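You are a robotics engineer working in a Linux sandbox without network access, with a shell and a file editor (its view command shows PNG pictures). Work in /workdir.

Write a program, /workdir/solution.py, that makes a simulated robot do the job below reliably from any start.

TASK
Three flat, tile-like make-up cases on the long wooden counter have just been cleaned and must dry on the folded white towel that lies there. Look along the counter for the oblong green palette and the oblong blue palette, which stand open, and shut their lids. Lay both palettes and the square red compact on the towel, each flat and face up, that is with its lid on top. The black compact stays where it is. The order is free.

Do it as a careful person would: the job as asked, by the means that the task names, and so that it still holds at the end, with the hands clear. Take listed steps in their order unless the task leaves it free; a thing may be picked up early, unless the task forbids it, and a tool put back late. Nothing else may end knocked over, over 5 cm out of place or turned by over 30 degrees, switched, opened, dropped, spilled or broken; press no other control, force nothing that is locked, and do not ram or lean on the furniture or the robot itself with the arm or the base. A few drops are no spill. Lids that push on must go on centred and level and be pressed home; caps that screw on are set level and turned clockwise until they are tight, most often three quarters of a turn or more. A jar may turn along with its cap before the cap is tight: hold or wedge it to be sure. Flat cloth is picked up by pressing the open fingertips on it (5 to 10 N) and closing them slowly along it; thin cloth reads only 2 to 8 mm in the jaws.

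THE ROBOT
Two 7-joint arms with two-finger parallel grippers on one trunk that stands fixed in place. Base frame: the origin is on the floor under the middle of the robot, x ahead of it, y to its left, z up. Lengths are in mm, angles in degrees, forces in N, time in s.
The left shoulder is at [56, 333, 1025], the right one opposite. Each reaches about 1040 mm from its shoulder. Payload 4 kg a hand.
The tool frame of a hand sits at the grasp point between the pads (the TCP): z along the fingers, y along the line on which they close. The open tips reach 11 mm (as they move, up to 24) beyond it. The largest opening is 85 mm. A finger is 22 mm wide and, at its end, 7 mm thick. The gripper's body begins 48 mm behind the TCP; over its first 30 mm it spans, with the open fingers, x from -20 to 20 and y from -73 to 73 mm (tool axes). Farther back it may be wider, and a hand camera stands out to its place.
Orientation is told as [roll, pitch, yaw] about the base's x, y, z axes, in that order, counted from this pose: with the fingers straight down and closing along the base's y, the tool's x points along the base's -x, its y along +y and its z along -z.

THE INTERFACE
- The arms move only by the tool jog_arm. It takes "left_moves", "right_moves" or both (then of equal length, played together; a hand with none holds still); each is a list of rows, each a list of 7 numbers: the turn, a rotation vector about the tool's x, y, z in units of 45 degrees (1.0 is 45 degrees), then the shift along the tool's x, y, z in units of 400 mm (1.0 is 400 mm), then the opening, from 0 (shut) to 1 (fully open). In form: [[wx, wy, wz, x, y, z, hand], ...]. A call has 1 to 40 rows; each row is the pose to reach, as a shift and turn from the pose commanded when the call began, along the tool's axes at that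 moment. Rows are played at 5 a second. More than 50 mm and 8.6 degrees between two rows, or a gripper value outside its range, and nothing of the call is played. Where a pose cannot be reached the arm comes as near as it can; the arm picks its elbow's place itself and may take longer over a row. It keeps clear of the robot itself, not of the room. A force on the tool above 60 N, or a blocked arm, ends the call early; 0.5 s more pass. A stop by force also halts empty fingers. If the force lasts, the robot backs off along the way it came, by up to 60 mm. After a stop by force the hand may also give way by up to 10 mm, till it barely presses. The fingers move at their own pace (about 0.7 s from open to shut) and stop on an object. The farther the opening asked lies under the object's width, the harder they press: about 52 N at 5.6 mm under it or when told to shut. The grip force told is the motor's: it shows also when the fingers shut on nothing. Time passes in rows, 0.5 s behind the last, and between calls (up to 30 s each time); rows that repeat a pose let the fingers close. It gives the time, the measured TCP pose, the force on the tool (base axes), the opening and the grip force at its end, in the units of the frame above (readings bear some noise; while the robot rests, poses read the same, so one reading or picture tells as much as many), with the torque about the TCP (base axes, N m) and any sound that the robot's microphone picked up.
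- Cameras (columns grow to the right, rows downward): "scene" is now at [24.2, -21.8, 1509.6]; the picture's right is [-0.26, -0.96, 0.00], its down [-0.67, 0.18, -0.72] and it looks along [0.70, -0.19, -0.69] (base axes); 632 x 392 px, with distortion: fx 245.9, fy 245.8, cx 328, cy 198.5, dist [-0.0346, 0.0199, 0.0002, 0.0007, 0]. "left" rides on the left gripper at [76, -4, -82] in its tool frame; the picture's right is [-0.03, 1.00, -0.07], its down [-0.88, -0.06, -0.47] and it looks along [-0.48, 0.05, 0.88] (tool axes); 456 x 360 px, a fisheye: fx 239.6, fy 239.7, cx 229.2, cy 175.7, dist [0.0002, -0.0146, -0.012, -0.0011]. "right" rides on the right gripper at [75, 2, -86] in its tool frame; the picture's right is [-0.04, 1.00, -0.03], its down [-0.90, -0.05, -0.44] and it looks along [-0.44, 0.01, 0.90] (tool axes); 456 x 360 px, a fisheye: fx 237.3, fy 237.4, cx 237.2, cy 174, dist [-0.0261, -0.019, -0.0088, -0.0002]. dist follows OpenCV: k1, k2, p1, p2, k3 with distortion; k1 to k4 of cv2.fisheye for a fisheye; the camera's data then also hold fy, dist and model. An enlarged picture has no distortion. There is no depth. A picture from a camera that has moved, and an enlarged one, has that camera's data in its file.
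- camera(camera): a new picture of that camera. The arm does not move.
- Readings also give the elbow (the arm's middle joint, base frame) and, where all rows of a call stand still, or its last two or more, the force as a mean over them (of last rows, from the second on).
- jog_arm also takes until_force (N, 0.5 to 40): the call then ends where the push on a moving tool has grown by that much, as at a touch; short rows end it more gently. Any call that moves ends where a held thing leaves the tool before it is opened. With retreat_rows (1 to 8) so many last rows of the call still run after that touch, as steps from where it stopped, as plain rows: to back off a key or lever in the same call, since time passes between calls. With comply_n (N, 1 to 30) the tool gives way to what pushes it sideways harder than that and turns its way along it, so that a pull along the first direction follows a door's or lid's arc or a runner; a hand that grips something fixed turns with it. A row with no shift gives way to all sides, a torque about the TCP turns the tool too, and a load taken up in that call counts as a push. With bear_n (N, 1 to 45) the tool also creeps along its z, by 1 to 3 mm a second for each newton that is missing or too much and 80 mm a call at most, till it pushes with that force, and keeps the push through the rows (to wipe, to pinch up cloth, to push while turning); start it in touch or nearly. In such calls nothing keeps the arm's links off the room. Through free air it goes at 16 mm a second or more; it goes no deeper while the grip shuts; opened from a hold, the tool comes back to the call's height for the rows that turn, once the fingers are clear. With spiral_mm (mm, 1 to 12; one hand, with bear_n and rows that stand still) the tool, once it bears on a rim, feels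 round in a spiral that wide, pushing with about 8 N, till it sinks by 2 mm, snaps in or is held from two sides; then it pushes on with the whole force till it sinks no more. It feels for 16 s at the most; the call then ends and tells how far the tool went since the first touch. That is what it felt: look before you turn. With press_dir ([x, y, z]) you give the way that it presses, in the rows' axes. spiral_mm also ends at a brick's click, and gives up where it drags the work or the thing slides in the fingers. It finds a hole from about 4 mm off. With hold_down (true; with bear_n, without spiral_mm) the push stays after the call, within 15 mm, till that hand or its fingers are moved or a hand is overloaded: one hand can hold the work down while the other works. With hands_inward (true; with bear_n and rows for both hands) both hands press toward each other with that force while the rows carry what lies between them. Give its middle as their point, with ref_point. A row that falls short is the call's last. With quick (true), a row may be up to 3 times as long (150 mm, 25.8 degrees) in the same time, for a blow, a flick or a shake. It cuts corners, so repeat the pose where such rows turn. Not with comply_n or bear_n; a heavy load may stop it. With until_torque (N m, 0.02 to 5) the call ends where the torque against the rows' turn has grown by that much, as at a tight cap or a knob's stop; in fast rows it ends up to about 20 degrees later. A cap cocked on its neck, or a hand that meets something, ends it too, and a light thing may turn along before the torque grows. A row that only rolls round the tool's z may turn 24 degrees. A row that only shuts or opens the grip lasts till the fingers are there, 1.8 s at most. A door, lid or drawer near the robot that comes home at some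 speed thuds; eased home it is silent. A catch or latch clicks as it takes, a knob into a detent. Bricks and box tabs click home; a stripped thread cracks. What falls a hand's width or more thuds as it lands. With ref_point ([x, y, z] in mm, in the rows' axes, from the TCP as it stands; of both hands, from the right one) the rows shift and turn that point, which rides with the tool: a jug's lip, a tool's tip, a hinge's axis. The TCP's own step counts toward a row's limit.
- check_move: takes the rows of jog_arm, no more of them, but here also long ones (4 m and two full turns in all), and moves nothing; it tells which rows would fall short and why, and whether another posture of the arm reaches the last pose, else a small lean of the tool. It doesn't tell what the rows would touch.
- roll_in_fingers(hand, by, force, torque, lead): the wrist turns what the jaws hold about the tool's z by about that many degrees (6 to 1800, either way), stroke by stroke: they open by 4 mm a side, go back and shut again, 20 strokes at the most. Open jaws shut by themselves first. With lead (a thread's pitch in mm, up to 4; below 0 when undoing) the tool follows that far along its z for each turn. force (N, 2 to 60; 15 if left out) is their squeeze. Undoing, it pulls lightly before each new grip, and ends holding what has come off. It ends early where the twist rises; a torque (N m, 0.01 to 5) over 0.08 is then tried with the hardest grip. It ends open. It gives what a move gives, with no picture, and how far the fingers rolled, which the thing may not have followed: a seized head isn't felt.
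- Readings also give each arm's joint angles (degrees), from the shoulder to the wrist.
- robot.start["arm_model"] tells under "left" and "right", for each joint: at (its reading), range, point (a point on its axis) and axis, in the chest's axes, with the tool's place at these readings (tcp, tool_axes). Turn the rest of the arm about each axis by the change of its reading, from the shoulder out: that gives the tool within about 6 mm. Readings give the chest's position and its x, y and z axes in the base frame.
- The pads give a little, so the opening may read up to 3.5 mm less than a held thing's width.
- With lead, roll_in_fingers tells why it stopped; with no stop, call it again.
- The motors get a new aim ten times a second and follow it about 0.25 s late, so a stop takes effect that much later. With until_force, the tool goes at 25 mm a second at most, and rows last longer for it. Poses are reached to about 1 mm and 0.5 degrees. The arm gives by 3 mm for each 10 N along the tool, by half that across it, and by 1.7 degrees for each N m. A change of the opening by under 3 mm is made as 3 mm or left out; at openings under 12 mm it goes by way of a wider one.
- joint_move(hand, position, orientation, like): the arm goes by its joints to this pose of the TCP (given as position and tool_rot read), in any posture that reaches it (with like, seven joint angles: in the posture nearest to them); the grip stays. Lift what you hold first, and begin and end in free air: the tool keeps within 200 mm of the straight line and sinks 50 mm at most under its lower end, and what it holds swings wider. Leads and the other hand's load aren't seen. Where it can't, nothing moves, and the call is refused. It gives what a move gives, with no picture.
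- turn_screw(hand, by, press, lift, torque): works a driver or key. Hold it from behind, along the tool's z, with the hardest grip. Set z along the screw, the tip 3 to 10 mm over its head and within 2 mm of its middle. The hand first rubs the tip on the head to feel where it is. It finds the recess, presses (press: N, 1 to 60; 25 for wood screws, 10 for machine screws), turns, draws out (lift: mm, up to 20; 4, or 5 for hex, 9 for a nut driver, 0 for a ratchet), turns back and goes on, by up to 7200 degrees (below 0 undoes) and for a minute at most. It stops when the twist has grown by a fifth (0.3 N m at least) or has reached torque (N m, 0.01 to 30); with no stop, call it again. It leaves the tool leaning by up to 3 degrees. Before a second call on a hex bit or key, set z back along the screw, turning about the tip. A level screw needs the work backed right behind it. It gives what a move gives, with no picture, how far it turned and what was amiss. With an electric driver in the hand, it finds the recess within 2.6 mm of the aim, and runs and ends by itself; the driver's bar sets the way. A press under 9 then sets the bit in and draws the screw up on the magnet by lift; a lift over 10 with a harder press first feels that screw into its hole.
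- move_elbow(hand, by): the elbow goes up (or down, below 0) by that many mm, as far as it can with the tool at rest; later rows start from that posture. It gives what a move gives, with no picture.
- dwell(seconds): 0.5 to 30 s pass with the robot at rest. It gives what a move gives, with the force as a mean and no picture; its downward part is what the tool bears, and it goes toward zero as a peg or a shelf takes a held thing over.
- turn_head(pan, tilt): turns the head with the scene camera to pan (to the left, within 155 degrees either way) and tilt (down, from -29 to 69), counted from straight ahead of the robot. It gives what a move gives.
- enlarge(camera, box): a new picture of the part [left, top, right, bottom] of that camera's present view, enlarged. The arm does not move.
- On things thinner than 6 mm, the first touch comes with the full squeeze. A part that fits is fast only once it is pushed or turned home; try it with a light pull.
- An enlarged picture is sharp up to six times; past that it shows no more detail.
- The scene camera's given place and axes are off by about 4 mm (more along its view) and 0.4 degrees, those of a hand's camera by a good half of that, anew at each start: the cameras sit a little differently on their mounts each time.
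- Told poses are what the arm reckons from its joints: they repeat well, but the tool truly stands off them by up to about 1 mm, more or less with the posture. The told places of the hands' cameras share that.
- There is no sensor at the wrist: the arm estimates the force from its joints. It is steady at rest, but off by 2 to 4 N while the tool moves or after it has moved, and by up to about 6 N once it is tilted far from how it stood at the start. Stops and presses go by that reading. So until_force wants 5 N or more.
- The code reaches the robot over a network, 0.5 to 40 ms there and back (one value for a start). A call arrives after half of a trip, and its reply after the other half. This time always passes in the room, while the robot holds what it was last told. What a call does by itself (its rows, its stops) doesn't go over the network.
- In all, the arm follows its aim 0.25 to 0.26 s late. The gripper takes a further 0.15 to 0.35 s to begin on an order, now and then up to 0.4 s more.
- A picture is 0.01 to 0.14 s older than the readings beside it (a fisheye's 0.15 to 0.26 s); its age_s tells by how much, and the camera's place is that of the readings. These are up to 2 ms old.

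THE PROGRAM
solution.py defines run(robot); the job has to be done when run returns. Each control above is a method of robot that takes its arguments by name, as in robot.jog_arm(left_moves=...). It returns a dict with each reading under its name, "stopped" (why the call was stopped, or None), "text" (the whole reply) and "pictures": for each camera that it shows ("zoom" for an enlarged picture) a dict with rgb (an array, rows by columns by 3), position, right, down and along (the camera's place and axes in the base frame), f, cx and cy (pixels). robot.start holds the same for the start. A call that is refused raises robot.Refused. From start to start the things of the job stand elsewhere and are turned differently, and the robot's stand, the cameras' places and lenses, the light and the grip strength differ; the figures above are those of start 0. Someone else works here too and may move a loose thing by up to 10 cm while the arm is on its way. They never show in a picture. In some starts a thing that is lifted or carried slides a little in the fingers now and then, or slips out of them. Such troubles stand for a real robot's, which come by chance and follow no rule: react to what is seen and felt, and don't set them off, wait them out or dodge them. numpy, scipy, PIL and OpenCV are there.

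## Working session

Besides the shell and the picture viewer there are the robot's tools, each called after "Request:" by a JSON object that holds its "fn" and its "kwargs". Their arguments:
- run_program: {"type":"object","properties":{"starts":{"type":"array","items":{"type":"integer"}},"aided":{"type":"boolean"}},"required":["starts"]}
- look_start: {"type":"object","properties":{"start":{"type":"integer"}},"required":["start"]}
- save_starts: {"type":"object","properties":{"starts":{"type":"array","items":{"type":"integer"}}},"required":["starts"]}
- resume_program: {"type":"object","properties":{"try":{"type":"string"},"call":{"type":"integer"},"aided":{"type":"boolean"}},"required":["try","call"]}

Start 0 reads:
clock: 0.0
left_position: [258.0, 614.0, 1095.6]
left_tool_rot: [0.0, 0.0, -0.1]
left_ft_force: [0.0, 0.0, 0.0]
left_wrist_torque: [0.0, 0.0, 0.0]
left_opening: 85.1
left_finger_force: 0.1
left_joint angles: [-55.2, 4.7, 0.1, 92.5, 0.0, 82.9, -124.6]
left_elbow: [75.2, 361.0, 1443.8]
right_position: [441.5, -128.1, 1083.4]
right_tool_rot: [0.0, 0.0, 0.0]
right_ft_force: [0.0, 0.0, 0.0]
right_wrist_torque: [0.0, 0.0, 0.0]
right_opening: 85.1
right_finger_force: 0.1
right_joint angles: [6.4, 19.2, -30.9, 79.2, 9.7, 84.2, 143.2]
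right_elbow: [194.9, -320.8, 1423.0]
chest position: [0.0, 0.1, 1024.8]
chest axes: [[1.0, 0.0002, 0.0], [-0.0002, 1.0, 0.0], [0.0, 0.0, 1.0]]
head pan, tilt: [-15.2, 43.9]
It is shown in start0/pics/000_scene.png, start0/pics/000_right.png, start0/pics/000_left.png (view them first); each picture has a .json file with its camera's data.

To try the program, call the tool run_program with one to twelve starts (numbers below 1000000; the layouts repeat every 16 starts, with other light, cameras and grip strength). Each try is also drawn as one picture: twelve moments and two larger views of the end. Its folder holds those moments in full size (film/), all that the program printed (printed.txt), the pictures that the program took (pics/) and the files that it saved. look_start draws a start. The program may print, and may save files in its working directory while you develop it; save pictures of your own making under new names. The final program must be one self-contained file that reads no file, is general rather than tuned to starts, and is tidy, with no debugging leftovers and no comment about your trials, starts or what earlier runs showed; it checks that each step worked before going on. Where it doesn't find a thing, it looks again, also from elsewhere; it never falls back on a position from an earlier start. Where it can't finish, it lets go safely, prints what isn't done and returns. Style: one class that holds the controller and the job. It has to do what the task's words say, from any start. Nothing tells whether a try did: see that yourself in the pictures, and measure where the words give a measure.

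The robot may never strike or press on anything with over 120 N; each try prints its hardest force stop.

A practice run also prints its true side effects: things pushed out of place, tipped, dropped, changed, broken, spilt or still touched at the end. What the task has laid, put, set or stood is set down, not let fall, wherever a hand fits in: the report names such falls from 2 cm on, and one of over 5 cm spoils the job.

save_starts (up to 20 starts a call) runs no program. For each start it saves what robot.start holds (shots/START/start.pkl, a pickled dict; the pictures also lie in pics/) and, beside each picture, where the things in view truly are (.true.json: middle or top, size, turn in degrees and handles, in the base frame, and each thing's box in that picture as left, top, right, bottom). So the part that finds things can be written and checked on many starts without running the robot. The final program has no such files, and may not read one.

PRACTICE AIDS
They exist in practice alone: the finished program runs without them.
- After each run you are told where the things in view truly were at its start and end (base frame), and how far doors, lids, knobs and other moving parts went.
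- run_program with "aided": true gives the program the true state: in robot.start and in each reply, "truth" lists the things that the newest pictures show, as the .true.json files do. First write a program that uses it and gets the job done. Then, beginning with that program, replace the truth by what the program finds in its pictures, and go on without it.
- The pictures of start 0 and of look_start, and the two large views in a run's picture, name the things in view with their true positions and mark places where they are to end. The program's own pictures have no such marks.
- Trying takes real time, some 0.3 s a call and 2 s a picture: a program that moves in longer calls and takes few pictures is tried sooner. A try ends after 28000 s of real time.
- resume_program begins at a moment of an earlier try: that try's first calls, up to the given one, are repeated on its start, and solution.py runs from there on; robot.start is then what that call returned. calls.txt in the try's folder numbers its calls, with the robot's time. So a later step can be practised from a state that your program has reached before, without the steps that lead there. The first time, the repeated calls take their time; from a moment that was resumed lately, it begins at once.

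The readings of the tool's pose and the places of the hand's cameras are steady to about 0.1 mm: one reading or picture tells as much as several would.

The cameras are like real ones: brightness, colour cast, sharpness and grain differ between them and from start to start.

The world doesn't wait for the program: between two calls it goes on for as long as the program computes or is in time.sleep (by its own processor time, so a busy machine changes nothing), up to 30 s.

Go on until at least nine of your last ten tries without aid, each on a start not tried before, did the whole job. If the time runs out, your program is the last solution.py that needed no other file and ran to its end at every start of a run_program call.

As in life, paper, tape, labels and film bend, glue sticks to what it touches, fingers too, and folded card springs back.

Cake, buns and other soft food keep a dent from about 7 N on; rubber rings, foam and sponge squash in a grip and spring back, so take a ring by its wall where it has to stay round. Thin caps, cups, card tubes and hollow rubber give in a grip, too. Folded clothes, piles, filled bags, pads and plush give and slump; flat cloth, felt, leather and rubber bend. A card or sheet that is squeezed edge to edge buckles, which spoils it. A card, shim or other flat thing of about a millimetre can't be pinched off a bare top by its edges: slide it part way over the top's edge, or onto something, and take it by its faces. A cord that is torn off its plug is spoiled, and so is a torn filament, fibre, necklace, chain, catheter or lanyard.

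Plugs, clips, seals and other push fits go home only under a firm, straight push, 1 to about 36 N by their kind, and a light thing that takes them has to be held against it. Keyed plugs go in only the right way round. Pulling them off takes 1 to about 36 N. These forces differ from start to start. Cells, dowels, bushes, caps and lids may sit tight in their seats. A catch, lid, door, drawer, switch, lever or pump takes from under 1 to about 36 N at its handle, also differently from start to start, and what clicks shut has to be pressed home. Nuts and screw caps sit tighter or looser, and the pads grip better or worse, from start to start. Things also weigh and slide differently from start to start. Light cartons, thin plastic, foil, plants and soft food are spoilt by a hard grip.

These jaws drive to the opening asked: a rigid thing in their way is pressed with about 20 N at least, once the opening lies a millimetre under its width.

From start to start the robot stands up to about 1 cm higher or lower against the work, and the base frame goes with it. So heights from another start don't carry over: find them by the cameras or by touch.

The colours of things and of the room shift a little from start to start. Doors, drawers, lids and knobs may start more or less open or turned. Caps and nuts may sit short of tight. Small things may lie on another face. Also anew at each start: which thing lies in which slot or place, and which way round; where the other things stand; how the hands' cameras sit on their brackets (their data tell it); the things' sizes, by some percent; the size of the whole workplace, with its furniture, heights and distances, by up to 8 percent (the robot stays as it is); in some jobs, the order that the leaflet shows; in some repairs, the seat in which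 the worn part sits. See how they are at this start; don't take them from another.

```bash
cd /workdir; ls -laR . | head -50; cat start0/pics/*.json; nproc; free -g; python3 -c "import cv2, scipy, numpy; print(cv2.__version__, scipy.__version__, numpy.__version__)"
```

```text
.:
total 16
drwxr-xr-x  4 agent agent 4096 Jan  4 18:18 .
drwxr-xr-x 22 root  root  4096 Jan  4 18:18 ..
drwxr-xr-x  2 agent agent 4096 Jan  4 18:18 pics
drwxr-xr-x  3 agent agent 4096 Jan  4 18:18 start0

./pics:
total 8
drwxr-xr-x 2 agent agent 4096 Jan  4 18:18 .
drwxr-xr-x 4 agent agent 4096 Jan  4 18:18 ..

./start0:
total 12
drwxr-xr-x 3 agent agent 4096 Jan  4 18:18 .
drwxr-xr-x 4 agent agent 4096 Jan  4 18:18 ..
drwxr-xr-x 2 agent agent 4096 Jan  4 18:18 pics

./start0/pics:
total 872
drwxr-xr-x 2 agent agent   4096 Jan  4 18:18 .
drwxr-xr-x 3 agent agent   4096 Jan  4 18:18 ..
-rw-r--r-- 1 agent agent    272 Jan  1  1970 000_left.json
-rw-r--r-- 1 agent agent 237383 Jan  1  1970 000_left.png
-rw-r--r-- 1 agent agent    274 Jan  1  1970 000_right.json
-rw-r--r-- 1 agent agent 257954 Jan  1  1970 000_right.png
-rw-r--r-- 1 agent agent    274 Jan  1  1970 000_scene.json
-rw-r--r-- 1 agent agent 374455 Jan  1  1970 000_scene.png
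{"position": [182.0, 611.5, 1177.9], "right": [0.0332, 0.9967, 0.0729], "down": [0.8781, -0.064, 0.4741], "along": [0.4773, 0.0482, -0.8775], "f": 239.6, "cx": 229.2, "cy": 175.7, "fy": 239.7, "dist": [0.0002, -0.0146, -0.012, -0.0011], "model": "fisheye", "age_s": 0.198}{"position": [366.3, -125.9, 1169.8], "right": [0.0376, 0.9988, 0.0322], "down": [0.8954, -0.048, 0.4426], "along": [0.4437, 0.0122, -0.8961], "f": 237.3, "cx": 237.2, "cy": 174.0, "fy": 237.4, "dist": [-0.0261, -0.019, -0.0088, -0.0002], "model": "fisheye", "age_s": 0.201}{"position": [24.2, -21.8, 1509.6], "right": [-0.2624, -0.9649, 0.0], "down": [-0.6688, 0.1819, -0.7209], "along": [0.6956, -0.1892, -0.6931], "f": 245.9, "cx": 328.0, "cy": 198.5, "fy": 245.8, "dist": [-0.0346, 0.0199, 0.0002, 0.0007, 0], "model": "radial", "age_s": 0.027}2
               total        used        free      shared  buff/cache   available
Mem:               3           0           3           0           0           3
Swap:              0           0           0
4.12.0 1.16.1 2.3.5
```

View /workdir/start0/pics/000_scene.png

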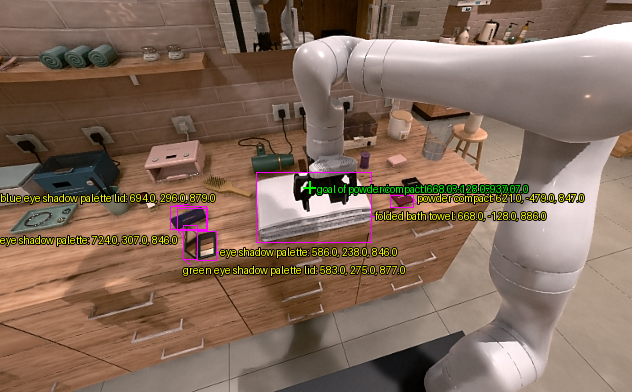

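View /workdir/start0/pics/000_right.png

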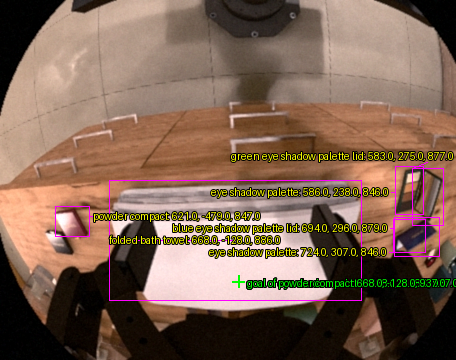

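View /workdir/start0/pics/000_left.png

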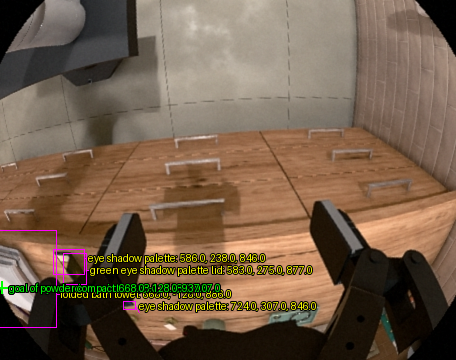

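Request:
{"fn": "save_starts", "kwargs": {"starts": [0,1,2,3,4,5,6,7,8,9,10,11,12,13,14,15]}}

```text
shots/0: start.pkl, pics/000_scene.true.json, pics/000_right.true.json, pics/000_left.true.json
shots/1: start.pkl, pics/000_scene.true.json, pics/000_right.true.json, pics/000_left.true.json
shots/2: start.pkl, pics/000_scene.true.json, pics/000_right.true.json, pics/000_left.true.json
shots/3: start.pkl, pics/000_scene.true.json, pics/000_right.true.json, pics/000_left.true.json
shots/4: start.pkl, pics/000_scene.true.json, pics/000_right.true.json, pics/000_left.true.json
shots/5: start.pkl, pics/000_scene.true.json, pics/000_right.true.json, pics/000_left.true.json
shots/6: start.pkl, pics/000_scene.true.json, pics/000_right.true.json, pics/000_left.true.json
shots/7: start.pkl, pics/000_scene.true.json, pics/000_right.true.json, pics/000_left.true.json
shots/8: start.pkl, pics/000_scene.true.json, pics/000_right.true.json, pics/000_left.true.json
shots/9: start.pkl, pics/000_scene.true.json, pics/000_right.true.json, pics/000_left.true.json
shots/10: start.pkl, pics/000_scene.true.json, pics/000_right.true.json, pics/000_left.true.json
shots/11: start.pkl, pics/000_scene.true.json, pics/000_right.true.json, pics/000_left.true.json
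shots/12: start.pkl, pics/000_scene.true.json, pics/000_right.true.json, pics/000_left.true.json
shots/13: start.pkl, pics/000_scene.true.json, pics/000_right.true.json, pics/000_left.true.json
shots/14: start.pkl, pics/000_scene.true.json, pics/000_right.true.json, pics/000_left.true.json
shots/15: start.pkl, pics/000_scene.true.json, pics/000_right.true.json, pics/000_left.true.json
```

```bash
cd /workdir; ls shots/0 shots/0/pics; cat shots/0/pics/000_scene.true.json; echo; python3 -c "
import pickle
d=pickle.load(open('shots/0/start.pkl','rb'))
for k,v in d.items():
    if k=='pictures':
        for c,p in v.items(): print(c,{a:(b if a!='rgb' else b.shape) for a,b in p.items()})
    else: print(repr(k),v)
"
```

```text
shots/0:
pics
start.pkl

shots/0/pics:
000_left.json
000_left.png
000_left.true.json
000_right.json
000_right.png
000_right.true.json
000_scene.json
000_scene.png
000_scene.true.json
{"time_s": 0.0, "things": [{"name": "green eye shadow palette lid", "centre": [583.0, 275.0, 877.0], "handles": [[583.0, 282.0, 906.0]], "moves": "turns", "axis": [-1.0, -0.07, 0.0], "pivot": [584.0, 266.0, 850.0], "now": 104.2, "shut_open": [0.0, 115.0], "box": [183, 225, 197, 259]}, {"name": "eye shadow palette", "centre": [586.0, 238.0, 846.0], "size": [103.0, 56.0, 8.0], "yaw": 4.0, "tilt": 0, "foot_top_z": [842.0, 850.0], "box": [197, 231, 216, 260]}, {"name": "folded bath towel", "centre": [668.0, -128.0, 886.0], "corners": [[543.0, 58.0, 886.0], [542.0, -314.0, 886.0], [793.0, -315.0, 886.0], [794.0, 58.0, 886.0]], "top_z": 931.0, "box": [256, 172, 371, 242]}, {"name": "blue eye shadow palette lid", "centre": [694.0, 296.0, 879.0], "handles": [[693.0, 295.0, 908.0]], "moves": "turns", "axis": [0.34, -0.94, 0.0], "pivot": [698.0, 297.0, 850.0], "now": 92.9, "shut_open":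 [0.0, 115.0], "box": [170, 206, 206, 229]}, {"name": "eye shadow palette", "centre": [724.0, 307.0, 846.0], "size": [103.0, 56.0, 8.0], "yaw": 110.0, "tilt": 0, "foot_top_z": [842.0, 850.0], "box": [177, 208, 207, 230]}, {"name": "powder compact", "centre": [621.0, -479.0, 847.0], "size": [67.0, 67.0, 9.0], "yaw": 97.0, "tilt": 0, "foot_top_z": [842.0, 851.0], "box": [390, 195, 413, 207]}]}
'stopped' None
'text' clock: 0.0
left_position: [258.0, 614.0, 1095.6]
left_tool_rot: [0.0, 0.0, -0.1]
left_ft_force: [0.0, 0.0, 0.0]
left_wrist_torque: [0.0, 0.0, 0.0]
left_opening: 85.1
left_finger_force: 0.1
left_joint angles: [-55.2, 4.7, 0.1, 92.5, 0.0, 82.9, -124.6]
left_elbow: [75.2, 361.0, 1443.8]
right_position: [441.5, -128.1, 1083.4]
right_tool_rot: [0.0, 0.0, 0.0]
right_ft_force: [0.0, 0.0, 0.0]
right_wrist_torque: [0.0, 0.0, 0.0]
right_opening: 85.1
right_finger_force: 0.1
right_joint angles: [6.4, 19.2, -30.9, 79.2, 9.7, 84.2, 143.2]
right_elbow: [194.9, -320.8, 1423.0]
chest position: [0.0, 0.1, 1024.8]
chest axes: [[1.0, 0.0002, 0.0], [-0.0002, 1.0, 0.0], [0.0, 0.0, 1.0]]
head pan, tilt: [-15.2, 43.9]
'clock' 0.0
'left_position' [258.0, 614.0, 1095.6]
'left_tool_rot' [0.0, 0.0, -0.1]
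'left_ft_force' [0.0, 0.0, 0.0]
'left_wrist_torque' [0.0, 0.0, 0.0]
'left_opening' 85.1
'left_finger_force' 0.1
'left_joint angles' [-55.2, 4.7, 0.1, 92.5, 0.0, 82.9, -124.6]
'left_elbow' [75.2, 361.0, 1443.8]
'right_position' [441.5, -128.1, 1083.4]
'right_tool_rot' [0.0, 0.0, 0.0]
'right_ft_force' [0.0, 0.0, 0.0]
'right_wrist_torque' [0.0, 0.0, 0.0]
'right_opening' 85.1
'right_finger_force' 0.1
'right_joint angles' [6.4, 19.2, -30.9, 79.2, 9.7, 84.2, 143.2]
'right_elbow' [194.9, -320.8, 1423.0]
'chest position' [0.0, 0.1, 1024.8]
'chest axes' [[1.0, 0.0002, 0.0], [-0.0002, 1.0, 0.0], [0.0, 0.0, 1.0]]
'head pan, tilt' [-15.2, 43.9]
scene {'position': array([  24.2,  -21.8, 1509.6]), 'right': array([-0.2624, -0.9649,  0.    ]), 'down': array([-0.6688,  0.1819, -0.7209]), 'along': array([ 0.6956, -0.1892, -0.6931]), 'f': 245.9, 'cx': 328.0, 'cy': 198.5, 'fy': 245.8, 'dist': array([-0.0346,  0.0199,  0.0002,  0.0007,  0.    ]), 'model': 'radial', 'age_s': 0.027, 'rgb': (392, 632, 3)}
right {'position': array([ 366.3, -125.9, 1169.8]), 'right': array([0.0376, 0.9988, 0.0322]), 'down': array([ 0.8954, -0.048 ,  0.4426]), 'along': array([ 0.4437,  0.0122, -0.8961]), 'f': 237.3, 'cx': 237.2, 'cy': 174.0, 'fy': 237.4, 'dist': array([-0.0261, -0.019 , -0.0088, -0.0002]), 'model': 'fisheye', 'age_s': 0.201, 'rgb': (360, 456, 3)}
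left {'position': array([ 182. ,  611.5, 1177.9]), 'right': array([0.0332, 0.9967, 0.0729]), 'down': array([ 0.8781, -0.064 ,  0.4741]), 'along': array([ 0.4773,  0.0482, -0.8775]), 'f': 239.6, 'cx': 229.2, 'cy': 175.7, 'fy': 239.7, 'dist': array([ 0.0002, -0.0146, -0.012 , -0.0011]), 'model': 'fisheye', 'age_s': 0.198, 'rgb': (360, 456, 3)}
'arm_model' {'left': {'at': [-55.23, 4.67, 0.13, 92.49, -0.03, 82.87, -124.57], 'range': [[-175.0, 175.0], [-126.0, 126.0], [-175.0, 175.0], [2.0, 145.0], [-175.0, 175.0], [-117.0, 117.0], [-175.0, 175.0]], 'point': [[60.0, 330.0, -128.4], [55.6, 333.1, 0.0], [60.1, 350.8, 209.7], [75.1, 361.2, 419.4], [197.9, 527.7, 393.4], [257.8, 614.1, 380.2], [258.0, 613.9, 212.7]], 'axis': [[0.0, 0.0, -1.0], [-0.8214, 0.5703, 0.0], [0.0464, 0.0668, 0.9967], [-0.8227, 0.5685, 0.0002], [0.5641, 0.8163, -0.1246], [-0.8227, 0.5685, -0.0003], [-0.0001, -0.0006, -1.0]], 'slides': [False, False, False, False, False, False, False], 'tcp': [257.9, 613.8, 70.7], 'tool_axes': [[-1.0, 0.0012, 0.0001], [0.0012, 1.0, -0.0006], [-0.0001, -0.0006, -1.0]]}, 'right': {'at': [6.37, 19.18, -30.9, 79.22, 9.75, 84.24, 143.17], 'range': [[-175.0, 175.0], [-126.0, 126.0], [-175.0, 175.0], [2.0, 145.0], [-175.0, 175.0], [-117.0, 117.0], [-175.0, 175.0]], 'point': [[60.0, -330.0, -128.4], [60.6, -335.3, 0.0], [130.0, -334.0, 198.7], [195.0, -321.2, 398.5], [357.3, -191.8, 378.7], [441.5, -128.5, 368.0], [441.4, -128.3, 200.6]], 'axis': [[0.0, 0.0, 1.0], [-0.111, 0.9938, 0.0], [-0.3265, -0.0365, -0.9445], [-0.5773, 0.7989, 0.1687], [-0.7963, -0.5966, 0.1002], [-0.5996, 0.8003, 0.0003], [0.0001, -0.0003, 1.0]], 'slides': [False, False, False, False, False, False, False], 'tcp': [441.4, -128.2, 58.5], 'tool_axes': [[-1.0, -0.0002, 0.0001], [-0.0002, 1.0, 0.0003], [-0.0001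, 0.0003, -1.0]]}}
```

```bash
cd /workdir; python3 -c "
import json,pickle
for s in range(16):
    d=pickle.load(open(f'shots/{s}/start.pkl','rb'))
    print('---',s,d['left_position'],d['right_position'],d['head pan, tilt'],d['chest position'])
    seen={}
    for c in ['scene','left','right']:
        t=json.load(open(f'shots/{s}/pics/000_{c}.true.json'))
        t=t if isinstance(t,list) else t.get('things',t)
        for o in t:
            o={k:v for k,v in o.items() if k!='box'}
            seen[json.dumps(o)]=1
    for k in seen: print(k)
"
```

```text
--- 0 [258.0, 614.0, 1095.6] [441.5, -128.1, 1083.4] [-15.2, 43.9] [0.0, 0.1, 1024.8]
{"name": "green eye shadow palette lid", "centre": [583.0, 275.0, 877.0], "handles": [[583.0, 282.0, 906.0]], "moves": "turns", "axis": [-1.0, -0.07, 0.0], "pivot": [584.0, 266.0, 850.0], "now": 104.2, "shut_open": [0.0, 115.0]}
{"name": "eye shadow palette", "centre": [586.0, 238.0, 846.0], "size": [103.0, 56.0, 8.0], "yaw": 4.0, "tilt": 0, "foot_top_z": [842.0, 850.0]}
{"name": "folded bath towel", "centre": [668.0, -128.0, 886.0], "corners": [[543.0, 58.0, 886.0], [542.0, -314.0, 886.0], [793.0, -315.0, 886.0], [794.0, 58.0, 886.0]], "top_z": 931.0}
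{"name": "blue eye shadow palette lid", "centre": [694.0, 296.0, 879.0], "handles": [[693.0, 295.0, 908.0]], "moves": "turns", "axis": [0.34, -0.94, 0.0], "pivot": [698.0, 297.0, 850.0], "now": 92.9, "shut_open": [0.0, 115.0]}
{"name": "eye shadow palette", "centre": [724.0, 307.0, 846.0], "size": [103.0, 56.0, 8.0], "yaw": 110.0, "tilt": 0, "foot_top_z": [842.0, 850.0]}
{"name": "powder compact", "centre": [621.0, -479.0, 847.0], "size": [67.0, 67.0, 9.0], "yaw": 97.0, "tilt": 0, "foot_top_z": [842.0, 851.0]}
--- 1 [485.6, 420.4, 1083.6] [376.0, 4.3, 1116.7] [6.6, 44.6] [-0.1, -0.3, 1024.7]
{"name": "green eye shadow palette lid", "centre": [567.0, 140.0, 871.0], "handles": [[566.0, 134.0, 903.0]], "moves": "turns", "axis": [0.99, -0.13, 0.0], "pivot": [568.0, 147.0, 842.0], "now": 100.0, "shut_open": [0.0, 115.0]}
{"name": "eye shadow palette", "centre": [572.0, 177.0, 837.0], "size": [111.0, 60.0, 8.0], "yaw": 173.0, "tilt": 0, "foot_top_z": [833.0, 841.0]}
{"name": "folded bath towel", "centre": [658.0, -64.0, 877.0], "corners": [[508.0, 104.0, 876.0], [560.0, -266.0, 877.0], [808.0, -231.0, 877.0], [757.0, 138.0, 876.0]], "top_z": 922.0}
{"name": "blue eye shadow palette lid", "centre": [551.0, 471.0, 871.0], "handles": [[545.0, 471.0, 903.0]], "moves": "turns", "axis": [-0.02, -1.0, 0.0], "pivot": [559.0, 470.0, 842.0], "now": 100.0, "shut_open": [0.0, 115.0]}
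{"name": "eye shadow palette", "centre": [589.0, 470.0, 837.0], "size": [111.0, 60.0, 8.0], "yaw": 89.0, "tilt": 0, "foot_top_z": [833.0, 841.0]}
{"name": "powder compact", "centre": [724.0, -367.0, 837.0], "size": [64.0, 64.0, 8.0], "yaw": 50.0, "tilt": 0, "foot_top_z": [833.0, 842.0]}
{"name": "practice nail stand", "centre": [767.0, 401.0, 847.0], "size": [30.0, 34.0, 28.0], "yaw": 40.0, "tilt": 0, "foot_top_z": [833.0, 861.0]}
{"name": "practice nail stand", "centre": [762.0, 510.0, 847.0], "size": [30.0, 34.0, 28.0], "yaw": 99.0, "tilt": 0, "foot_top_z": [833.0, 861.0]}
{"name": "powder brush", "centre": [789.0, 644.0, 912.0], "size": [24.0, 24.0, 150.0], "yaw": 105.0, "tilt": 0, "foot_top_z": [837.0, 987.0]}
{"name": "nail gel brush", "centre": [804.0, 639.0, 901.0], "size": [10.0, 10.0, 150.0], "yaw": 81.0, "tilt": 33, "foot_top_z": [834.0, 967.0]}
{"name": "brush pot", "centre": [792.0, 632.0, 876.0], "size": [72.0, 70.0, 85.0], "yaw": 105.0, "tilt": 0, "foot_top_z": [833.0, 918.0]}
{"name": "hairbrush", "centre": [806.0, 205.0, 849.0], "size": [225.0, 66.0, 32.0], "yaw": 94.0, "tilt": 0, "foot_top_z": [833.0, 865.0]}
--- 2 [409.7, 209.6, 1124.1] [365.0, -92.8, 1156.4] [-2.0, 46.4] [0.1, -0.0, 1024.7]
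{"name": "green eye shadow palette lid", "centre": [569.0, 108.0, 867.0], "handles": [[564.0, 118.0, 895.0]], "moves": "turns", "axis": [-0.9, -0.43, 0.0], "pivot": [574.0, 97.0, 842.0], "now": 111.2, "shut_open": [0.0, 115.0]}
{"name": "eye shadow palette", "centre": [586.0, 71.0, 837.0], "size": [104.0, 57.0, 8.0], "yaw": 26.0, "tilt": 0, "foot_top_z": [833.0, 841.0]}
{"name": "folded bath towel", "centre": [650.0, -197.0, 877.0], "corners": [[531.0, -7.0, 877.0], [518.0, -380.0, 877.0], [769.0, -388.0, 877.0], [781.0, -15.0, 877.0]], "top_z": 922.0}
{"name": "blue eye shadow palette lid", "centre": [675.0, 385.0, 867.0], "handles": [[664.0, 392.0, 894.0]], "moves": "turns", "axis": [-0.58, -0.81, 0.0], "pivot": [686.0, 376.0, 842.0], "now": 114.9, "shut_open": [0.0, 115.0]}
{"name": "eye shadow palette", "centre": [709.0, 360.0, 837.0], "size": [104.0, 57.0, 8.0], "yaw": 54.0, "tilt": 0, "foot_top_z": [833.0, 841.0]}
{"name": "powder compact", "centre": [707.0, -525.0, 838.0], "size": [72.0, 72.0, 10.0], "yaw": -167.0, "tilt": 0, "foot_top_z": [833.0, 843.0]}
--- 3 [375.4, 266.0, 1126.8] [375.9, -4.8, 1086.8] [-5.5, 41.6] [-0.1, -0.1, 1024.8]
{"name": "green eye shadow palette lid", "centre": [610.0, 271.0, 867.0], "handles": [[621.0, 267.0, 898.0]], "moves": "turns", "axis": [0.39, 0.92, 0.0], "pivot": [597.0, 277.0, 839.0], "now": 112.4, "shut_open": [0.0, 115.0]}
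{"name": "eye shadow palette", "centre": [568.0, 289.0, 835.0], "size": [114.0, 62.0, 8.0], "yaw": -113.0, "tilt": 0, "foot_top_z": [830.0, 839.0]}
{"name": "folded bath towel", "centre": [624.0, -172.0, 874.0], "corners": [[458.0, -324.0, 872.0], [702.0, -383.0, 874.0], [789.0, -20.0, 874.0], [546.0, 39.0, 874.0]], "top_z": 919.0}
{"name": "blue eye shadow palette lid", "centre": [660.0, 470.0, 871.0], "handles": [[661.0, 470.0, 904.0]], "moves": "turns", "axis": [-0.83, 0.56, 0.0], "pivot": [658.0, 467.0, 839.0], "now": 91.4, "shut_open": [0.0, 115.0]}
{"name": "eye shadow palette", "centre": [641.0, 441.0, 835.0], "size": [114.0, 62.0, 8.0], "yaw": -34.0, "tilt": 0, "foot_top_z": [830.0, 839.0]}
{"name": "powder compact", "centre": [615.0, -458.0, 835.0], "size": [69.0, 69.0, 9.0], "yaw": -176.0, "tilt": 0, "foot_top_z": [831.0, 840.0]}
--- 4 [356.1, 410.6, 1161.1] [376.1, 20.2, 1043.6] [13.7, 60.1] [0.1, -0.0, 1024.8]
{"name": "green eye shadow palette lid", "centre": [603.0, 228.0, 870.0], "handles": [[591.0, 232.0, 898.0]], "moves": "turns", "axis": [-0.36, -0.93, 0.0], "pivot": [616.0, 223.0, 844.0], "now": 114.1, "shut_open": [0.0, 115.0]}
{"name": "eye shadow palette", "centre": [643.0, 212.0, 840.0], "size": [106.0, 58.0, 8.0], "yaw": 69.0, "tilt": 0, "foot_top_z": [836.0, 844.0]}
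{"name": "folded bath towel", "centre": [612.0, -158.0, 880.0], "corners": [[455.0, -320.0, 923.0], [702.0, -364.0, 879.0], [768.0, 3.0, 879.0], [521.0, 47.0, 879.0]], "top_z": 925.0}
{"name": "blue eye shadow palette lid", "centre": [667.0, 587.0, 873.0], "handles": [[663.0, 585.0, 903.0]], "moves": "turns", "axis": [0.41, -0.91, 0.0], "pivot": [672.0, 589.0, 844.0], "now": 97.3, "shut_open": [0.0, 115.0]}
{"name": "eye shadow palette", "centre": [698.0, 601.0, 840.0], "size": [106.0, 58.0, 8.0], "yaw": 114.0, "tilt": 0, "foot_top_z": [836.0, 844.0]}
{"name": "powder compact", "centre": [535.0, -410.0, 840.0], "size": [63.0, 63.0, 8.0], "yaw": 18.0, "tilt": 0, "foot_top_z": [836.0, 844.0]}
--- 5 [376.8, 392.2, 1177.7] [375.8, 3.6, 1055.0] [1.0, 45.6] [0.0, -0.1, 1024.8]
{"name": "green eye shadow palette lid", "centre": [589.0, 353.0, 887.0], "handles": [[592.0, 358.0, 919.0]], "moves": "turns", "axis": [-0.9, 0.44, 0.0], "pivot": [586.0, 346.0, 856.0], "now": 100.0, "shut_open": [0.0, 115.0]}
{"name": "eye shadow palette", "centre": [572.0, 318.0, 851.0], "size": [115.0, 62.0, 8.0], "yaw": -26.0, "tilt": 0, "foot_top_z": [847.0, 855.0]}
{"name": "folded bath towel", "centre": [651.0, -85.0, 891.0], "corners": [[540.0, -280.0, 890.0], [790.0, -262.0, 890.0], [763.0, 110.0, 890.0], [513.0, 92.0, 890.0]], "top_z": 936.0}
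{"name": "blue eye shadow palette lid", "centre": [549.0, 421.0, 885.0], "handles": [[553.0, 411.0, 916.0]], "moves": "turns", "axis": [0.93, 0.36, 0.0], "pivot": [544.0, 433.0, 856.0], "now": 109.7, "shut_open": [0.0, 115.0]}
{"name": "eye shadow palette", "centre": [532.0, 463.0, 851.0], "size": [115.0, 62.0, 8.0], "yaw": -159.0, "tilt": 0, "foot_top_z": [847.0, 855.0]}
{"name": "powder compact", "centre": [755.0, -336.0, 852.0], "size": [70.0, 70.0, 9.0], "yaw": 101.0, "tilt": 0, "foot_top_z": [847.0, 856.0]}
--- 6 [443.8, 443.4, 1078.5] [455.0, -67.5, 1087.3] [-11.3, 44.9] [-0.2, -0.1, 1024.8]
{"name": "green eye shadow palette lid", "centre": [596.0, 345.0, 884.0], "handles": [[598.0, 345.0, 916.0]], "moves": "turns", "axis": [0.01, 1.0, 0.0], "pivot": [592.0, 345.0, 854.0], "now": 93.4, "shut_open": [0.0, 115.0]}
{"name": "eye shadow palette", "centre": [562.0, 345.0, 849.0], "size": [112.0, 61.0, 8.0], "yaw": -90.0, "tilt": 0, "foot_top_z": [845.0, 853.0]}
{"name": "folded bath towel", "centre": [621.0, -139.0, 889.0], "corners": [[475.0, 31.0, 888.0], [519.0, -339.0, 889.0], [768.0, -310.0, 889.0], [724.0, 61.0, 888.0]], "top_z": 934.0}
{"name": "blue eye shadow palette lid", "centre": [686.0, 327.0, 885.0], "handles": [[687.0, 327.0, 917.0]], "moves": "turns", "axis": [0.79, -0.61, 0.0], "pivot": [688.0, 328.0, 854.0], "now": 89.0, "shut_open": [0.0, 115.0]}
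{"name": "eye shadow palette", "centre": [706.0, 352.0, 849.0], "size": [112.0, 61.0, 8.0], "yaw": 142.0, "tilt": 0, "foot_top_z": [845.0, 853.0]}
{"name": "powder compact", "centre": [557.0, -454.0, 850.0], "size": [71.0, 71.0, 9.0], "yaw": 178.0, "tilt": 0, "foot_top_z": [845.0, 855.0]}
{"name": "practice nail stand", "centre": [786.0, 419.0, 859.0], "size": [30.0, 34.0, 28.0], "yaw": 105.0, "tilt": 0, "foot_top_z": [845.0, 873.0]}
{"name": "powder brush", "centre": [810.0, 564.0, 924.0], "size": [24.0, 24.0, 150.0], "yaw": 113.0, "tilt": 0, "foot_top_z": [849.0, 999.0]}
{"name": "brush pot", "centre": [815.0, 553.0, 888.0], "size": [72.0, 70.0, 85.0], "yaw": 113.0, "tilt": 0, "foot_top_z": [845.0, 930.0]}
{"name": "nail gel brush", "centre": [826.0, 562.0, 913.0], "size": [10.0, 10.0, 150.0], "yaw": 89.0, "tilt": 33, "foot_top_z": [846.0, 979.0]}
{"name": "practice nail stand", "centre": [794.0, 317.0, 859.0], "size": [30.0, 34.0, 28.0], "yaw": 113.0, "tilt": 0, "foot_top_z": [845.0, 873.0]}
{"name": "hairbrush", "centre": [768.0, 159.0, 861.0], "size": [225.0, 66.0, 32.0], "yaw": 137.0, "tilt": 0, "foot_top_z": [845.0, 877.0]}
--- 7 [485.1, 342.1, 1066.5] [373.7, -44.5, 1102.5] [-8.6, 56.5] [-0.1, -0.0, 1024.9]
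{"name": "green eye shadow palette lid", "centre": [580.0, 116.0, 868.0], "handles": [[584.0, 115.0, 897.0]], "moves": "turns", "axis": [0.23, 0.97, 0.0], "pivot": [574.0, 117.0, 840.0], "now": 97.4, "shut_open": [0.0, 115.0]}
{"name": "eye shadow palette", "centre": [547.0, 124.0, 836.0], "size": [102.0, 56.0, 7.0], "yaw": -103.0, "tilt": 0, "foot_top_z": [832.0, 840.0]}
{"name": "folded bath towel", "centre": [688.0, -158.0, 876.0], "corners": [[544.0, 14.0, 875.0], [583.0, -357.0, 876.0], [832.0, -330.0, 876.0], [793.0, 40.0, 875.0]], "top_z": 921.0}
{"name": "blue eye shadow palette lid", "centre": [725.0, 459.0, 868.0], "handles": [[728.0, 457.0, 897.0]], "moves": "turns", "axis": [0.64, 0.77, 0.0], "pivot": [721.0, 463.0, 840.0], "now": 97.1, "shut_open": [0.0, 115.0]}
{"name": "eye shadow palette", "centre": [699.0, 481.0, 836.0], "size": [102.0, 56.0, 7.0], "yaw": -130.0, "tilt": 0, "foot_top_z": [832.0, 840.0]}
{"name": "powder compact", "centre": [624.0, -488.0, 837.0], "size": [70.0, 70.0, 9.0], "yaw": -149.0, "tilt": 0, "foot_top_z": [832.0, 842.0]}
{"name": "practice nail stand", "centre": [781.0, 426.0, 846.0], "size": [30.0, 34.0, 28.0], "yaw": 72.0, "tilt": 0, "foot_top_z": [832.0, 860.0]}
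{"name": "practice nail stand", "centre": [811.0, 316.0, 846.0], "size": [30.0, 34.0, 28.0], "yaw": 137.0, "tilt": 0, "foot_top_z": [832.0, 860.0]}
{"name": "hairbrush", "centre": [808.0, 157.0, 848.0], "size": [225.0, 66.0, 32.0], "yaw": 138.0, "tilt": 0, "foot_top_z": [832.0, 864.0]}
{"name": "powder brush", "centre": [814.0, 575.0, 911.0], "size": [24.0, 24.0, 150.0], "yaw": 97.0, "tilt": 0, "foot_top_z": [836.0, 986.0]}
{"name": "brush pot", "centre": [815.0, 563.0, 875.0], "size": [72.0, 70.0, 85.0], "yaw": 97.0, "tilt": 0, "foot_top_z": [832.0, 917.0]}
{"name": "nail gel brush", "centre": [828.0, 568.0, 900.0], "size": [10.0, 10.0, 150.0], "yaw": 73.0, "tilt": 33, "foot_top_z": [833.0, 966.0]}
--- 8 [457.3, 411.7, 1097.4] [375.9, -29.3, 1082.1] [-3.3, 53.4] [-0.1, 0.0, 1025.0]
{"name": "green eye shadow palette lid", "centre": [687.0, 199.0, 869.0], "handles": [[687.0, 198.0, 899.0]], "moves": "turns", "axis": [1.0, -0.01, 0.0], "pivot": [687.0, 203.0, 841.0], "now": 92.7, "shut_open": [0.0, 115.0]}
{"name": "eye shadow palette", "centre": [687.0, 231.0, 837.0], "size": [103.0, 56.0, 7.0], "yaw": 180.0, "tilt": 0, "foot_top_z": [833.0, 841.0]}
{"name": "folded bath towel", "centre": [668.0, -101.0, 877.0], "corners": [[544.0, 87.0, 876.0], [541.0, -286.0, 877.0], [791.0, -289.0, 877.0], [795.0, 84.0, 876.0]], "top_z": 922.0}
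{"name": "blue eye shadow palette lid", "centre": [529.0, 449.0, 870.0], "handles": [[529.0, 449.0, 899.0]], "moves": "turns", "axis": [0.2, -0.98, 0.0], "pivot": [531.0, 449.0, 841.0], "now": 89.3, "shut_open": [0.0, 115.0]}
{"name": "eye shadow palette", "centre": [558.0, 454.0, 837.0], "size": [103.0, 56.0, 7.0], "yaw": 101.0, "tilt": 0, "foot_top_z": [833.0, 841.0]}
{"name": "powder compact", "centre": [599.0, -357.0, 838.0], "size": [72.0, 72.0, 10.0], "yaw": -67.0, "tilt": 0, "foot_top_z": [833.0, 843.0]}
{"name": "practice nail stand", "centre": [818.0, 456.0, 847.0], "size": [30.0, 34.0, 28.0], "yaw": 111.0, "tilt": 0, "foot_top_z": [833.0, 861.0]}
--- 9 [480.6, 404.0, 1080.0] [372.7, -51.8, 1166.6] [-6.7, 53.0] [0.2, -0.1, 1024.7]
{"name": "green eye shadow palette lid", "centre": [609.0, 216.0, 871.0], "handles": [[612.0, 216.0, 902.0]], "moves": "turns", "axis": [-0.21, 0.98, 0.0], "pivot": [604.0, 214.0, 841.0], "now": 95.6, "shut_open": [0.0, 115.0]}
{"name": "eye shadow palette", "centre": [574.0, 208.0, 836.0], "size": [110.0, 60.0, 8.0], "yaw": -78.0, "tilt": 0, "foot_top_z": [833.0, 840.0]}
{"name": "folded bath towel", "centre": [688.0, -97.0, 876.0], "corners": [[551.0, 81.0, 876.0], [574.0, -291.0, 876.0], [824.0, -276.0, 876.0], [802.0, 96.0, 876.0]], "top_z": 921.0}
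{"name": "blue eye shadow palette lid", "centre": [592.0, 313.0, 871.0], "handles": [[592.0, 313.0, 903.0]], "moves": "turns", "axis": [0.93, 0.38, 0.0], "pivot": [591.0, 314.0, 841.0], "now": 88.8, "shut_open": [0.0, 115.0]}
{"name": "eye shadow palette", "centre": [580.0, 342.0, 836.0], "size": [110.0, 60.0, 8.0], "yaw": -158.0, "tilt": 0, "foot_top_z": [833.0, 840.0]}
{"name": "powder compact", "centre": [730.0, -362.0, 837.0], "size": [67.0, 67.0, 9.0], "yaw": 107.0, "tilt": 0, "foot_top_z": [832.0, 841.0]}
{"name": "practice nail stand", "centre": [812.0, 477.0, 846.0], "size": [30.0, 34.0, 28.0], "yaw": 65.0, "tilt": 0, "foot_top_z": [832.0, 860.0]}
{"name": "practice nail stand", "centre": [826.0, 375.0, 846.0], "size": [30.0, 34.0, 28.0], "yaw": 61.0, "tilt": 0, "foot_top_z": [832.0, 860.0]}
--- 10 [428.8, 409.4, 1121.0] [374.2, -38.1, 1100.2] [-2.1, 44.6] [0.1, -0.1, 1024.8]
{"name": "green eye shadow palette lid", "centre": [696.0, 226.0, 875.0], "handles": [[709.0, 223.0, 905.0]], "moves": "turns", "axis": [0.16, 0.99, 0.0], "pivot": [681.0, 228.0, 848.0], "now": 113.8, "shut_open": [0.0, 115.0]}
{"name": "eye shadow palette", "centre": [651.0, 233.0, 843.0], "size": [114.0, 62.0, 8.0], "yaw": -99.0, "tilt": 0, "foot_top_z": [839.0, 847.0]}
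{"name": "folded bath towel", "centre": [696.0, -198.0, 883.0], "corners": [[565.0, -380.0, 882.0], [816.0, -388.0, 882.0], [827.0, -15.0, 882.0], [576.0, -8.0, 882.0]], "top_z": 928.0}
{"name": "blue eye shadow palette lid", "centre": [630.0, 427.0, 877.0], "handles": [[636.0, 422.0, 909.0]], "moves": "turns", "axis": [0.62, 0.79, 0.0], "pivot": [622.0, 433.0, 848.0], "now": 104.4, "shut_open": [0.0, 115.0]}
{"name": "eye shadow palette", "centre": [598.0, 452.0, 843.0], "size": [114.0, 62.0, 8.0], "yaw": -128.0, "tilt": 0, "foot_top_z": [839.0, 847.0]}
{"name": "powder compact", "centre": [675.0, -487.0, 843.0], "size": [63.0, 63.0, 8.0], "yaw": 144.0, "tilt": 0, "foot_top_z": [839.0, 847.0]}
--- 11 [451.0, 436.1, 1072.6] [373.0, -44.9, 1091.8] [1.5, 36.4] [-0.0, 0.0, 1024.9]
{"name": "green eye shadow palette lid", "centre": [638.0, 169.0, 874.0], "handles": [[638.0, 178.0, 904.0]], "moves": "turns", "axis": [-1.0, -0.07, 0.0], "pivot": [639.0, 158.0, 845.0], "now": 106.8, "shut_open": [0.0, 115.0]}
{"name": "eye shadow palette", "centre": [641.0, 128.0, 841.0], "size": [111.0, 60.0, 8.0], "yaw": 4.0, "tilt": 0, "foot_top_z": [837.0, 845.0]}
{"name": "folded bath towel", "centre": [665.0, -119.0, 881.0], "corners": [[536.0, 65.0, 880.0], [543.0, -308.0, 880.0], [794.0, -303.0, 880.0], [786.0, 70.0, 880.0]], "top_z": 925.0}
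{"name": "blue eye shadow palette lid", "centre": [547.0, 513.0, 874.0], "handles": [[540.0, 511.0, 905.0]], "moves": "turns", "axis": [0.26, -0.96, 0.0], "pivot": [557.0, 515.0, 845.0], "now": 103.8, "shut_open": [0.0, 115.0]}
{"name": "eye shadow palette", "centre": [586.0, 523.0, 841.0], "size": [111.0, 60.0, 8.0], "yaw": 105.0, "tilt": 0, "foot_top_z": [837.0, 845.0]}
{"name": "powder compact", "centre": [625.0, -405.0, 841.0], "size": [63.0, 63.0, 8.0], "yaw": -5.0, "tilt": 0, "foot_top_z": [837.0, 845.0]}
{"name": "practice nail stand", "centre": [828.0, 449.0, 851.0], "size": [30.0, 34.0, 28.0], "yaw": 30.0, "tilt": 0, "foot_top_z": [837.0, 865.0]}
{"name": "practice nail stand", "centre": [828.0, 349.0, 851.0], "size": [30.0, 34.0, 28.0], "yaw": 106.0, "tilt": 0, "foot_top_z": [837.0, 865.0]}
--- 12 [346.2, 526.9, 1128.8] [376.0, 12.1, 1088.1] [5.1, 55.0] [-0.0, -0.2, 1024.7]
{"name": "green eye shadow palette lid", "centre": [600.0, 383.0, 873.0], "handles": [[592.0, 388.0, 906.0]], "moves": "turns", "axis": [-0.54, -0.84, 0.0], "pivot": [610.0, 377.0, 843.0], "now": 105.5, "shut_open": [0.0, 115.0]}
{"name": "eye shadow palette", "centre": [636.0, 360.0, 838.0], "size": [118.0, 64.0, 9.0], "yaw": 57.0, "tilt": 0, "foot_top_z": [834.0, 843.0]}
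{"name": "folded bath towel", "centre": [632.0, 16.0, 878.0], "corners": [[510.0, -173.0, 877.0], [761.0, -168.0, 877.0], [753.0, 205.0, 877.0], [503.0, 200.0, 877.0]], "top_z": 923.0}
{"name": "blue eye shadow palette lid", "centre": [440.0, 550.0, 872.0], "handles": [[428.0, 552.0, 904.0]], "moves": "turns", "axis": [-0.21, -0.98, 0.0], "pivot": [453.0, 547.0, 843.0], "now": 110.4, "shut_open": [0.0, 115.0]}
{"name": "eye shadow palette", "centre": [485.0, 540.0, 838.0], "size": [118.0, 64.0, 9.0], "yaw": 78.0, "tilt": 0, "foot_top_z": [834.0, 843.0]}
{"name": "powder compact", "centre": [592.0, -425.0, 838.0], "size": [64.0, 64.0, 8.0], "yaw": -128.0, "tilt": 0, "foot_top_z": [834.0, 842.0]}
--- 13 [496.9, 509.3, 1060.1] [371.9, -58.1, 1162.5] [-7.6, 39.5] [-0.1, 0.1, 1024.9]
{"name": "green eye shadow palette lid", "centre": [522.0, 320.0, 865.0], "handles": [[516.0, 308.0, 893.0]], "moves": "turns", "axis": [0.91, -0.41, 0.0], "pivot": [528.0, 333.0, 840.0], "now": 114.8, "shut_open": [0.0, 115.0]}
{"name": "eye shadow palette", "centre": [540.0, 360.0, 835.0], "size": [107.0, 58.0, 8.0], "yaw": 156.0, "tilt": 0, "foot_top_z": [832.0, 839.0]}
{"name": "folded bath towel", "centre": [672.0, -110.0, 876.0], "corners": [[538.0, 70.0, 875.0], [556.0, -302.0, 875.0], [806.0, -290.0, 875.0], [789.0, 82.0, 875.0]], "top_z": 920.0}
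{"name": "blue eye shadow palette lid", "centre": [711.0, 328.0, 869.0], "handles": [[711.0, 326.0, 900.0]], "moves": "turns", "axis": [0.99, 0.14, 0.0], "pivot": [710.0, 332.0, 840.0], "now": 94.1, "shut_open": [0.0, 115.0]}
{"name": "eye shadow palette", "centre": [706.0, 361.0, 835.0], "size": [107.0, 58.0, 8.0], "yaw": -172.0, "tilt": 0, "foot_top_z": [832.0, 839.0]}
{"name": "powder compact", "centre": [771.0, -394.0, 836.0], "size": [71.0, 71.0, 9.0], "yaw": 5.0, "tilt": 0, "foot_top_z": [832.0, 841.0]}
{"name": "practice nail stand", "centre": [800.0, 452.0, 846.0], "size": [30.0, 34.0, 28.0], "yaw": 91.0, "tilt": 0, "foot_top_z": [832.0, 860.0]}
{"name": "nail gel pot", "centre": [827.0, 523.0, 844.0], "size": [48.0, 47.0, 24.0], "yaw": 46.0, "tilt": 0, "foot_top_z": [832.0, 856.0]}
{"name": "powder brush", "centre": [832.0, 655.0, 911.0], "size": [24.0, 24.0, 150.0], "yaw": 79.0, "tilt": 0, "foot_top_z": [836.0, 986.0]}
{"name": "brush pot", "centre": [830.0, 643.0, 874.0], "size": [72.0, 70.0, 85.0], "yaw": 79.0, "tilt": 0, "foot_top_z": [832.0, 917.0]}
{"name": "nail gel brush", "centre": [844.0, 644.0, 899.0], "size": [10.0, 10.0, 150.0], "yaw": 55.0, "tilt": 33, "foot_top_z": [833.0, 966.0]}
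{"name": "practice nail stand", "centre": [810.0, 348.0, 846.0], "size": [30.0, 34.0, 28.0], "yaw": 116.0, "tilt": 0, "foot_top_z": [832.0, 860.0]}
{"name": "hairbrush", "centre": [784.0, 194.0, 848.0], "size": [225.0, 66.0, 32.0], "yaw": 130.0, "tilt": 0, "foot_top_z": [832.0, 864.0]}
--- 14 [376.8, 263.7, 1160.1] [374.6, -36.1, 1062.6] [7.0, 34.2] [-0.1, -0.1, 1024.8]
{"name": "green eye shadow palette lid", "centre": [626.0, 159.0, 871.0], "handles": [[633.0, 160.0, 902.0]], "moves": "turns", "axis": [-0.14, 0.99, 0.0], "pivot": [617.0, 158.0, 842.0], "now": 103.3, "shut_open": [0.0, 115.0]}
{"name": "eye shadow palette", "centre": [587.0, 154.0, 837.0], "size": [111.0, 60.0, 8.0], "yaw": -82.0, "tilt": 0, "foot_top_z": [833.0, 841.0]}
{"name": "folded bath towel", "centre": [660.0, -177.0, 877.0], "corners": [[518.0, -351.0, 877.0], [768.0, -375.0, 877.0], [803.0, -3.0, 876.0], [553.0, 20.0, 876.0]], "top_z": 922.0}
{"name": "blue eye shadow palette lid", "centre": [750.0, 524.0, 868.0], "handles": [[737.0, 526.0, 897.0]], "moves": "turns", "axis": [-0.19, -0.98, 0.0], "pivot": [765.0, 521.0, 842.0], "now": 115.0, "shut_open": [0.0, 115.0]}
{"name": "eye shadow palette", "centre": [795.0, 515.0, 837.0], "size": [111.0, 60.0, 8.0], "yaw": 79.0, "tilt": 0, "foot_top_z": [833.0, 841.0]}
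{"name": "powder compact", "centre": [602.0, -499.0, 838.0], "size": [65.0, 65.0, 9.0], "yaw": 73.0, "tilt": 0, "foot_top_z": [833.0, 842.0]}
--- 15 [428.6, 334.0, 1125.2] [446.4, -110.3, 1085.0] [6.0, 35.4] [0.0, 0.1, 1024.8]
{"name": "green eye shadow palette lid", "centre": [634.0, 118.0, 888.0], "handles": [[642.0, 115.0, 920.0]], "moves": "turns", "axis": [0.35, 0.94, 0.0], "pivot": [623.0, 122.0, 858.0], "now": 105.9, "shut_open": [0.0, 115.0]}
{"name": "eye shadow palette", "centre": [594.0, 133.0, 854.0], "size": [115.0, 63.0, 8.0], "yaw": -111.0, "tilt": 0, "foot_top_z": [849.0, 858.0]}
{"name": "folded bath towel", "centre": [692.0, -127.0, 893.0], "corners": [[550.0, 47.0, 893.0], [585.0, -324.0, 893.0], [834.0, -300.0, 893.0], [800.0, 71.0, 893.0]], "top_z": 938.0}
{"name": "blue eye shadow palette lid", "centre": [659.0, 524.0, 889.0], "handles": [[660.0, 529.0, 922.0]], "moves": "turns", "axis": [-0.96, 0.28, 0.0], "pivot": [657.0, 516.0, 858.0], "now": 100.0, "shut_open": [0.0, 115.0]}
{"name": "eye shadow palette", "centre": [648.0, 486.0, 854.0], "size": [115.0, 63.0, 8.0], "yaw": -16.0, "tilt": 0, "foot_top_z": [849.0, 858.0]}
{"name": "powder compact", "centre": [672.0, -385.0, 854.0], "size": [71.0, 71.0, 9.0], "yaw": 17.0, "tilt": 0, "foot_top_z": [850.0, 859.0]}
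{"name": "red powder compact lid", "centre": [672.0, -385.0, 862.0], "handles": [[683.0, -420.0, 862.0]], "moves": "turns", "axis": [-0.96, -0.28, 0.0], "pivot": [662.0, -351.0, 859.0], "now": -0.0, "shut_open": [0.0, 115.0]}
```

```bash
cd /workdir; mkdir -p v; python3 -c "
import cv2,numpy as np
for g in range(4):
    ims=[cv2.resize(cv2.imread(f'shots/{s}/pics/000_scene.png'),None,fx=1.5,fy=1.5,interpolation=cv2.INTER_CUBIC) for s in range(g*4,g*4+4)]
    for i,im in enumerate(ims): cv2.putText(im,str(g*4+i),(10,30),0,1,(0,255,255),2)
    cv2.imwrite(f'v/m{g}.png',np.vstack([np.hstack(ims[:2]),np.hstack(ims[2:])]))
"
```

```text
(no output)
```

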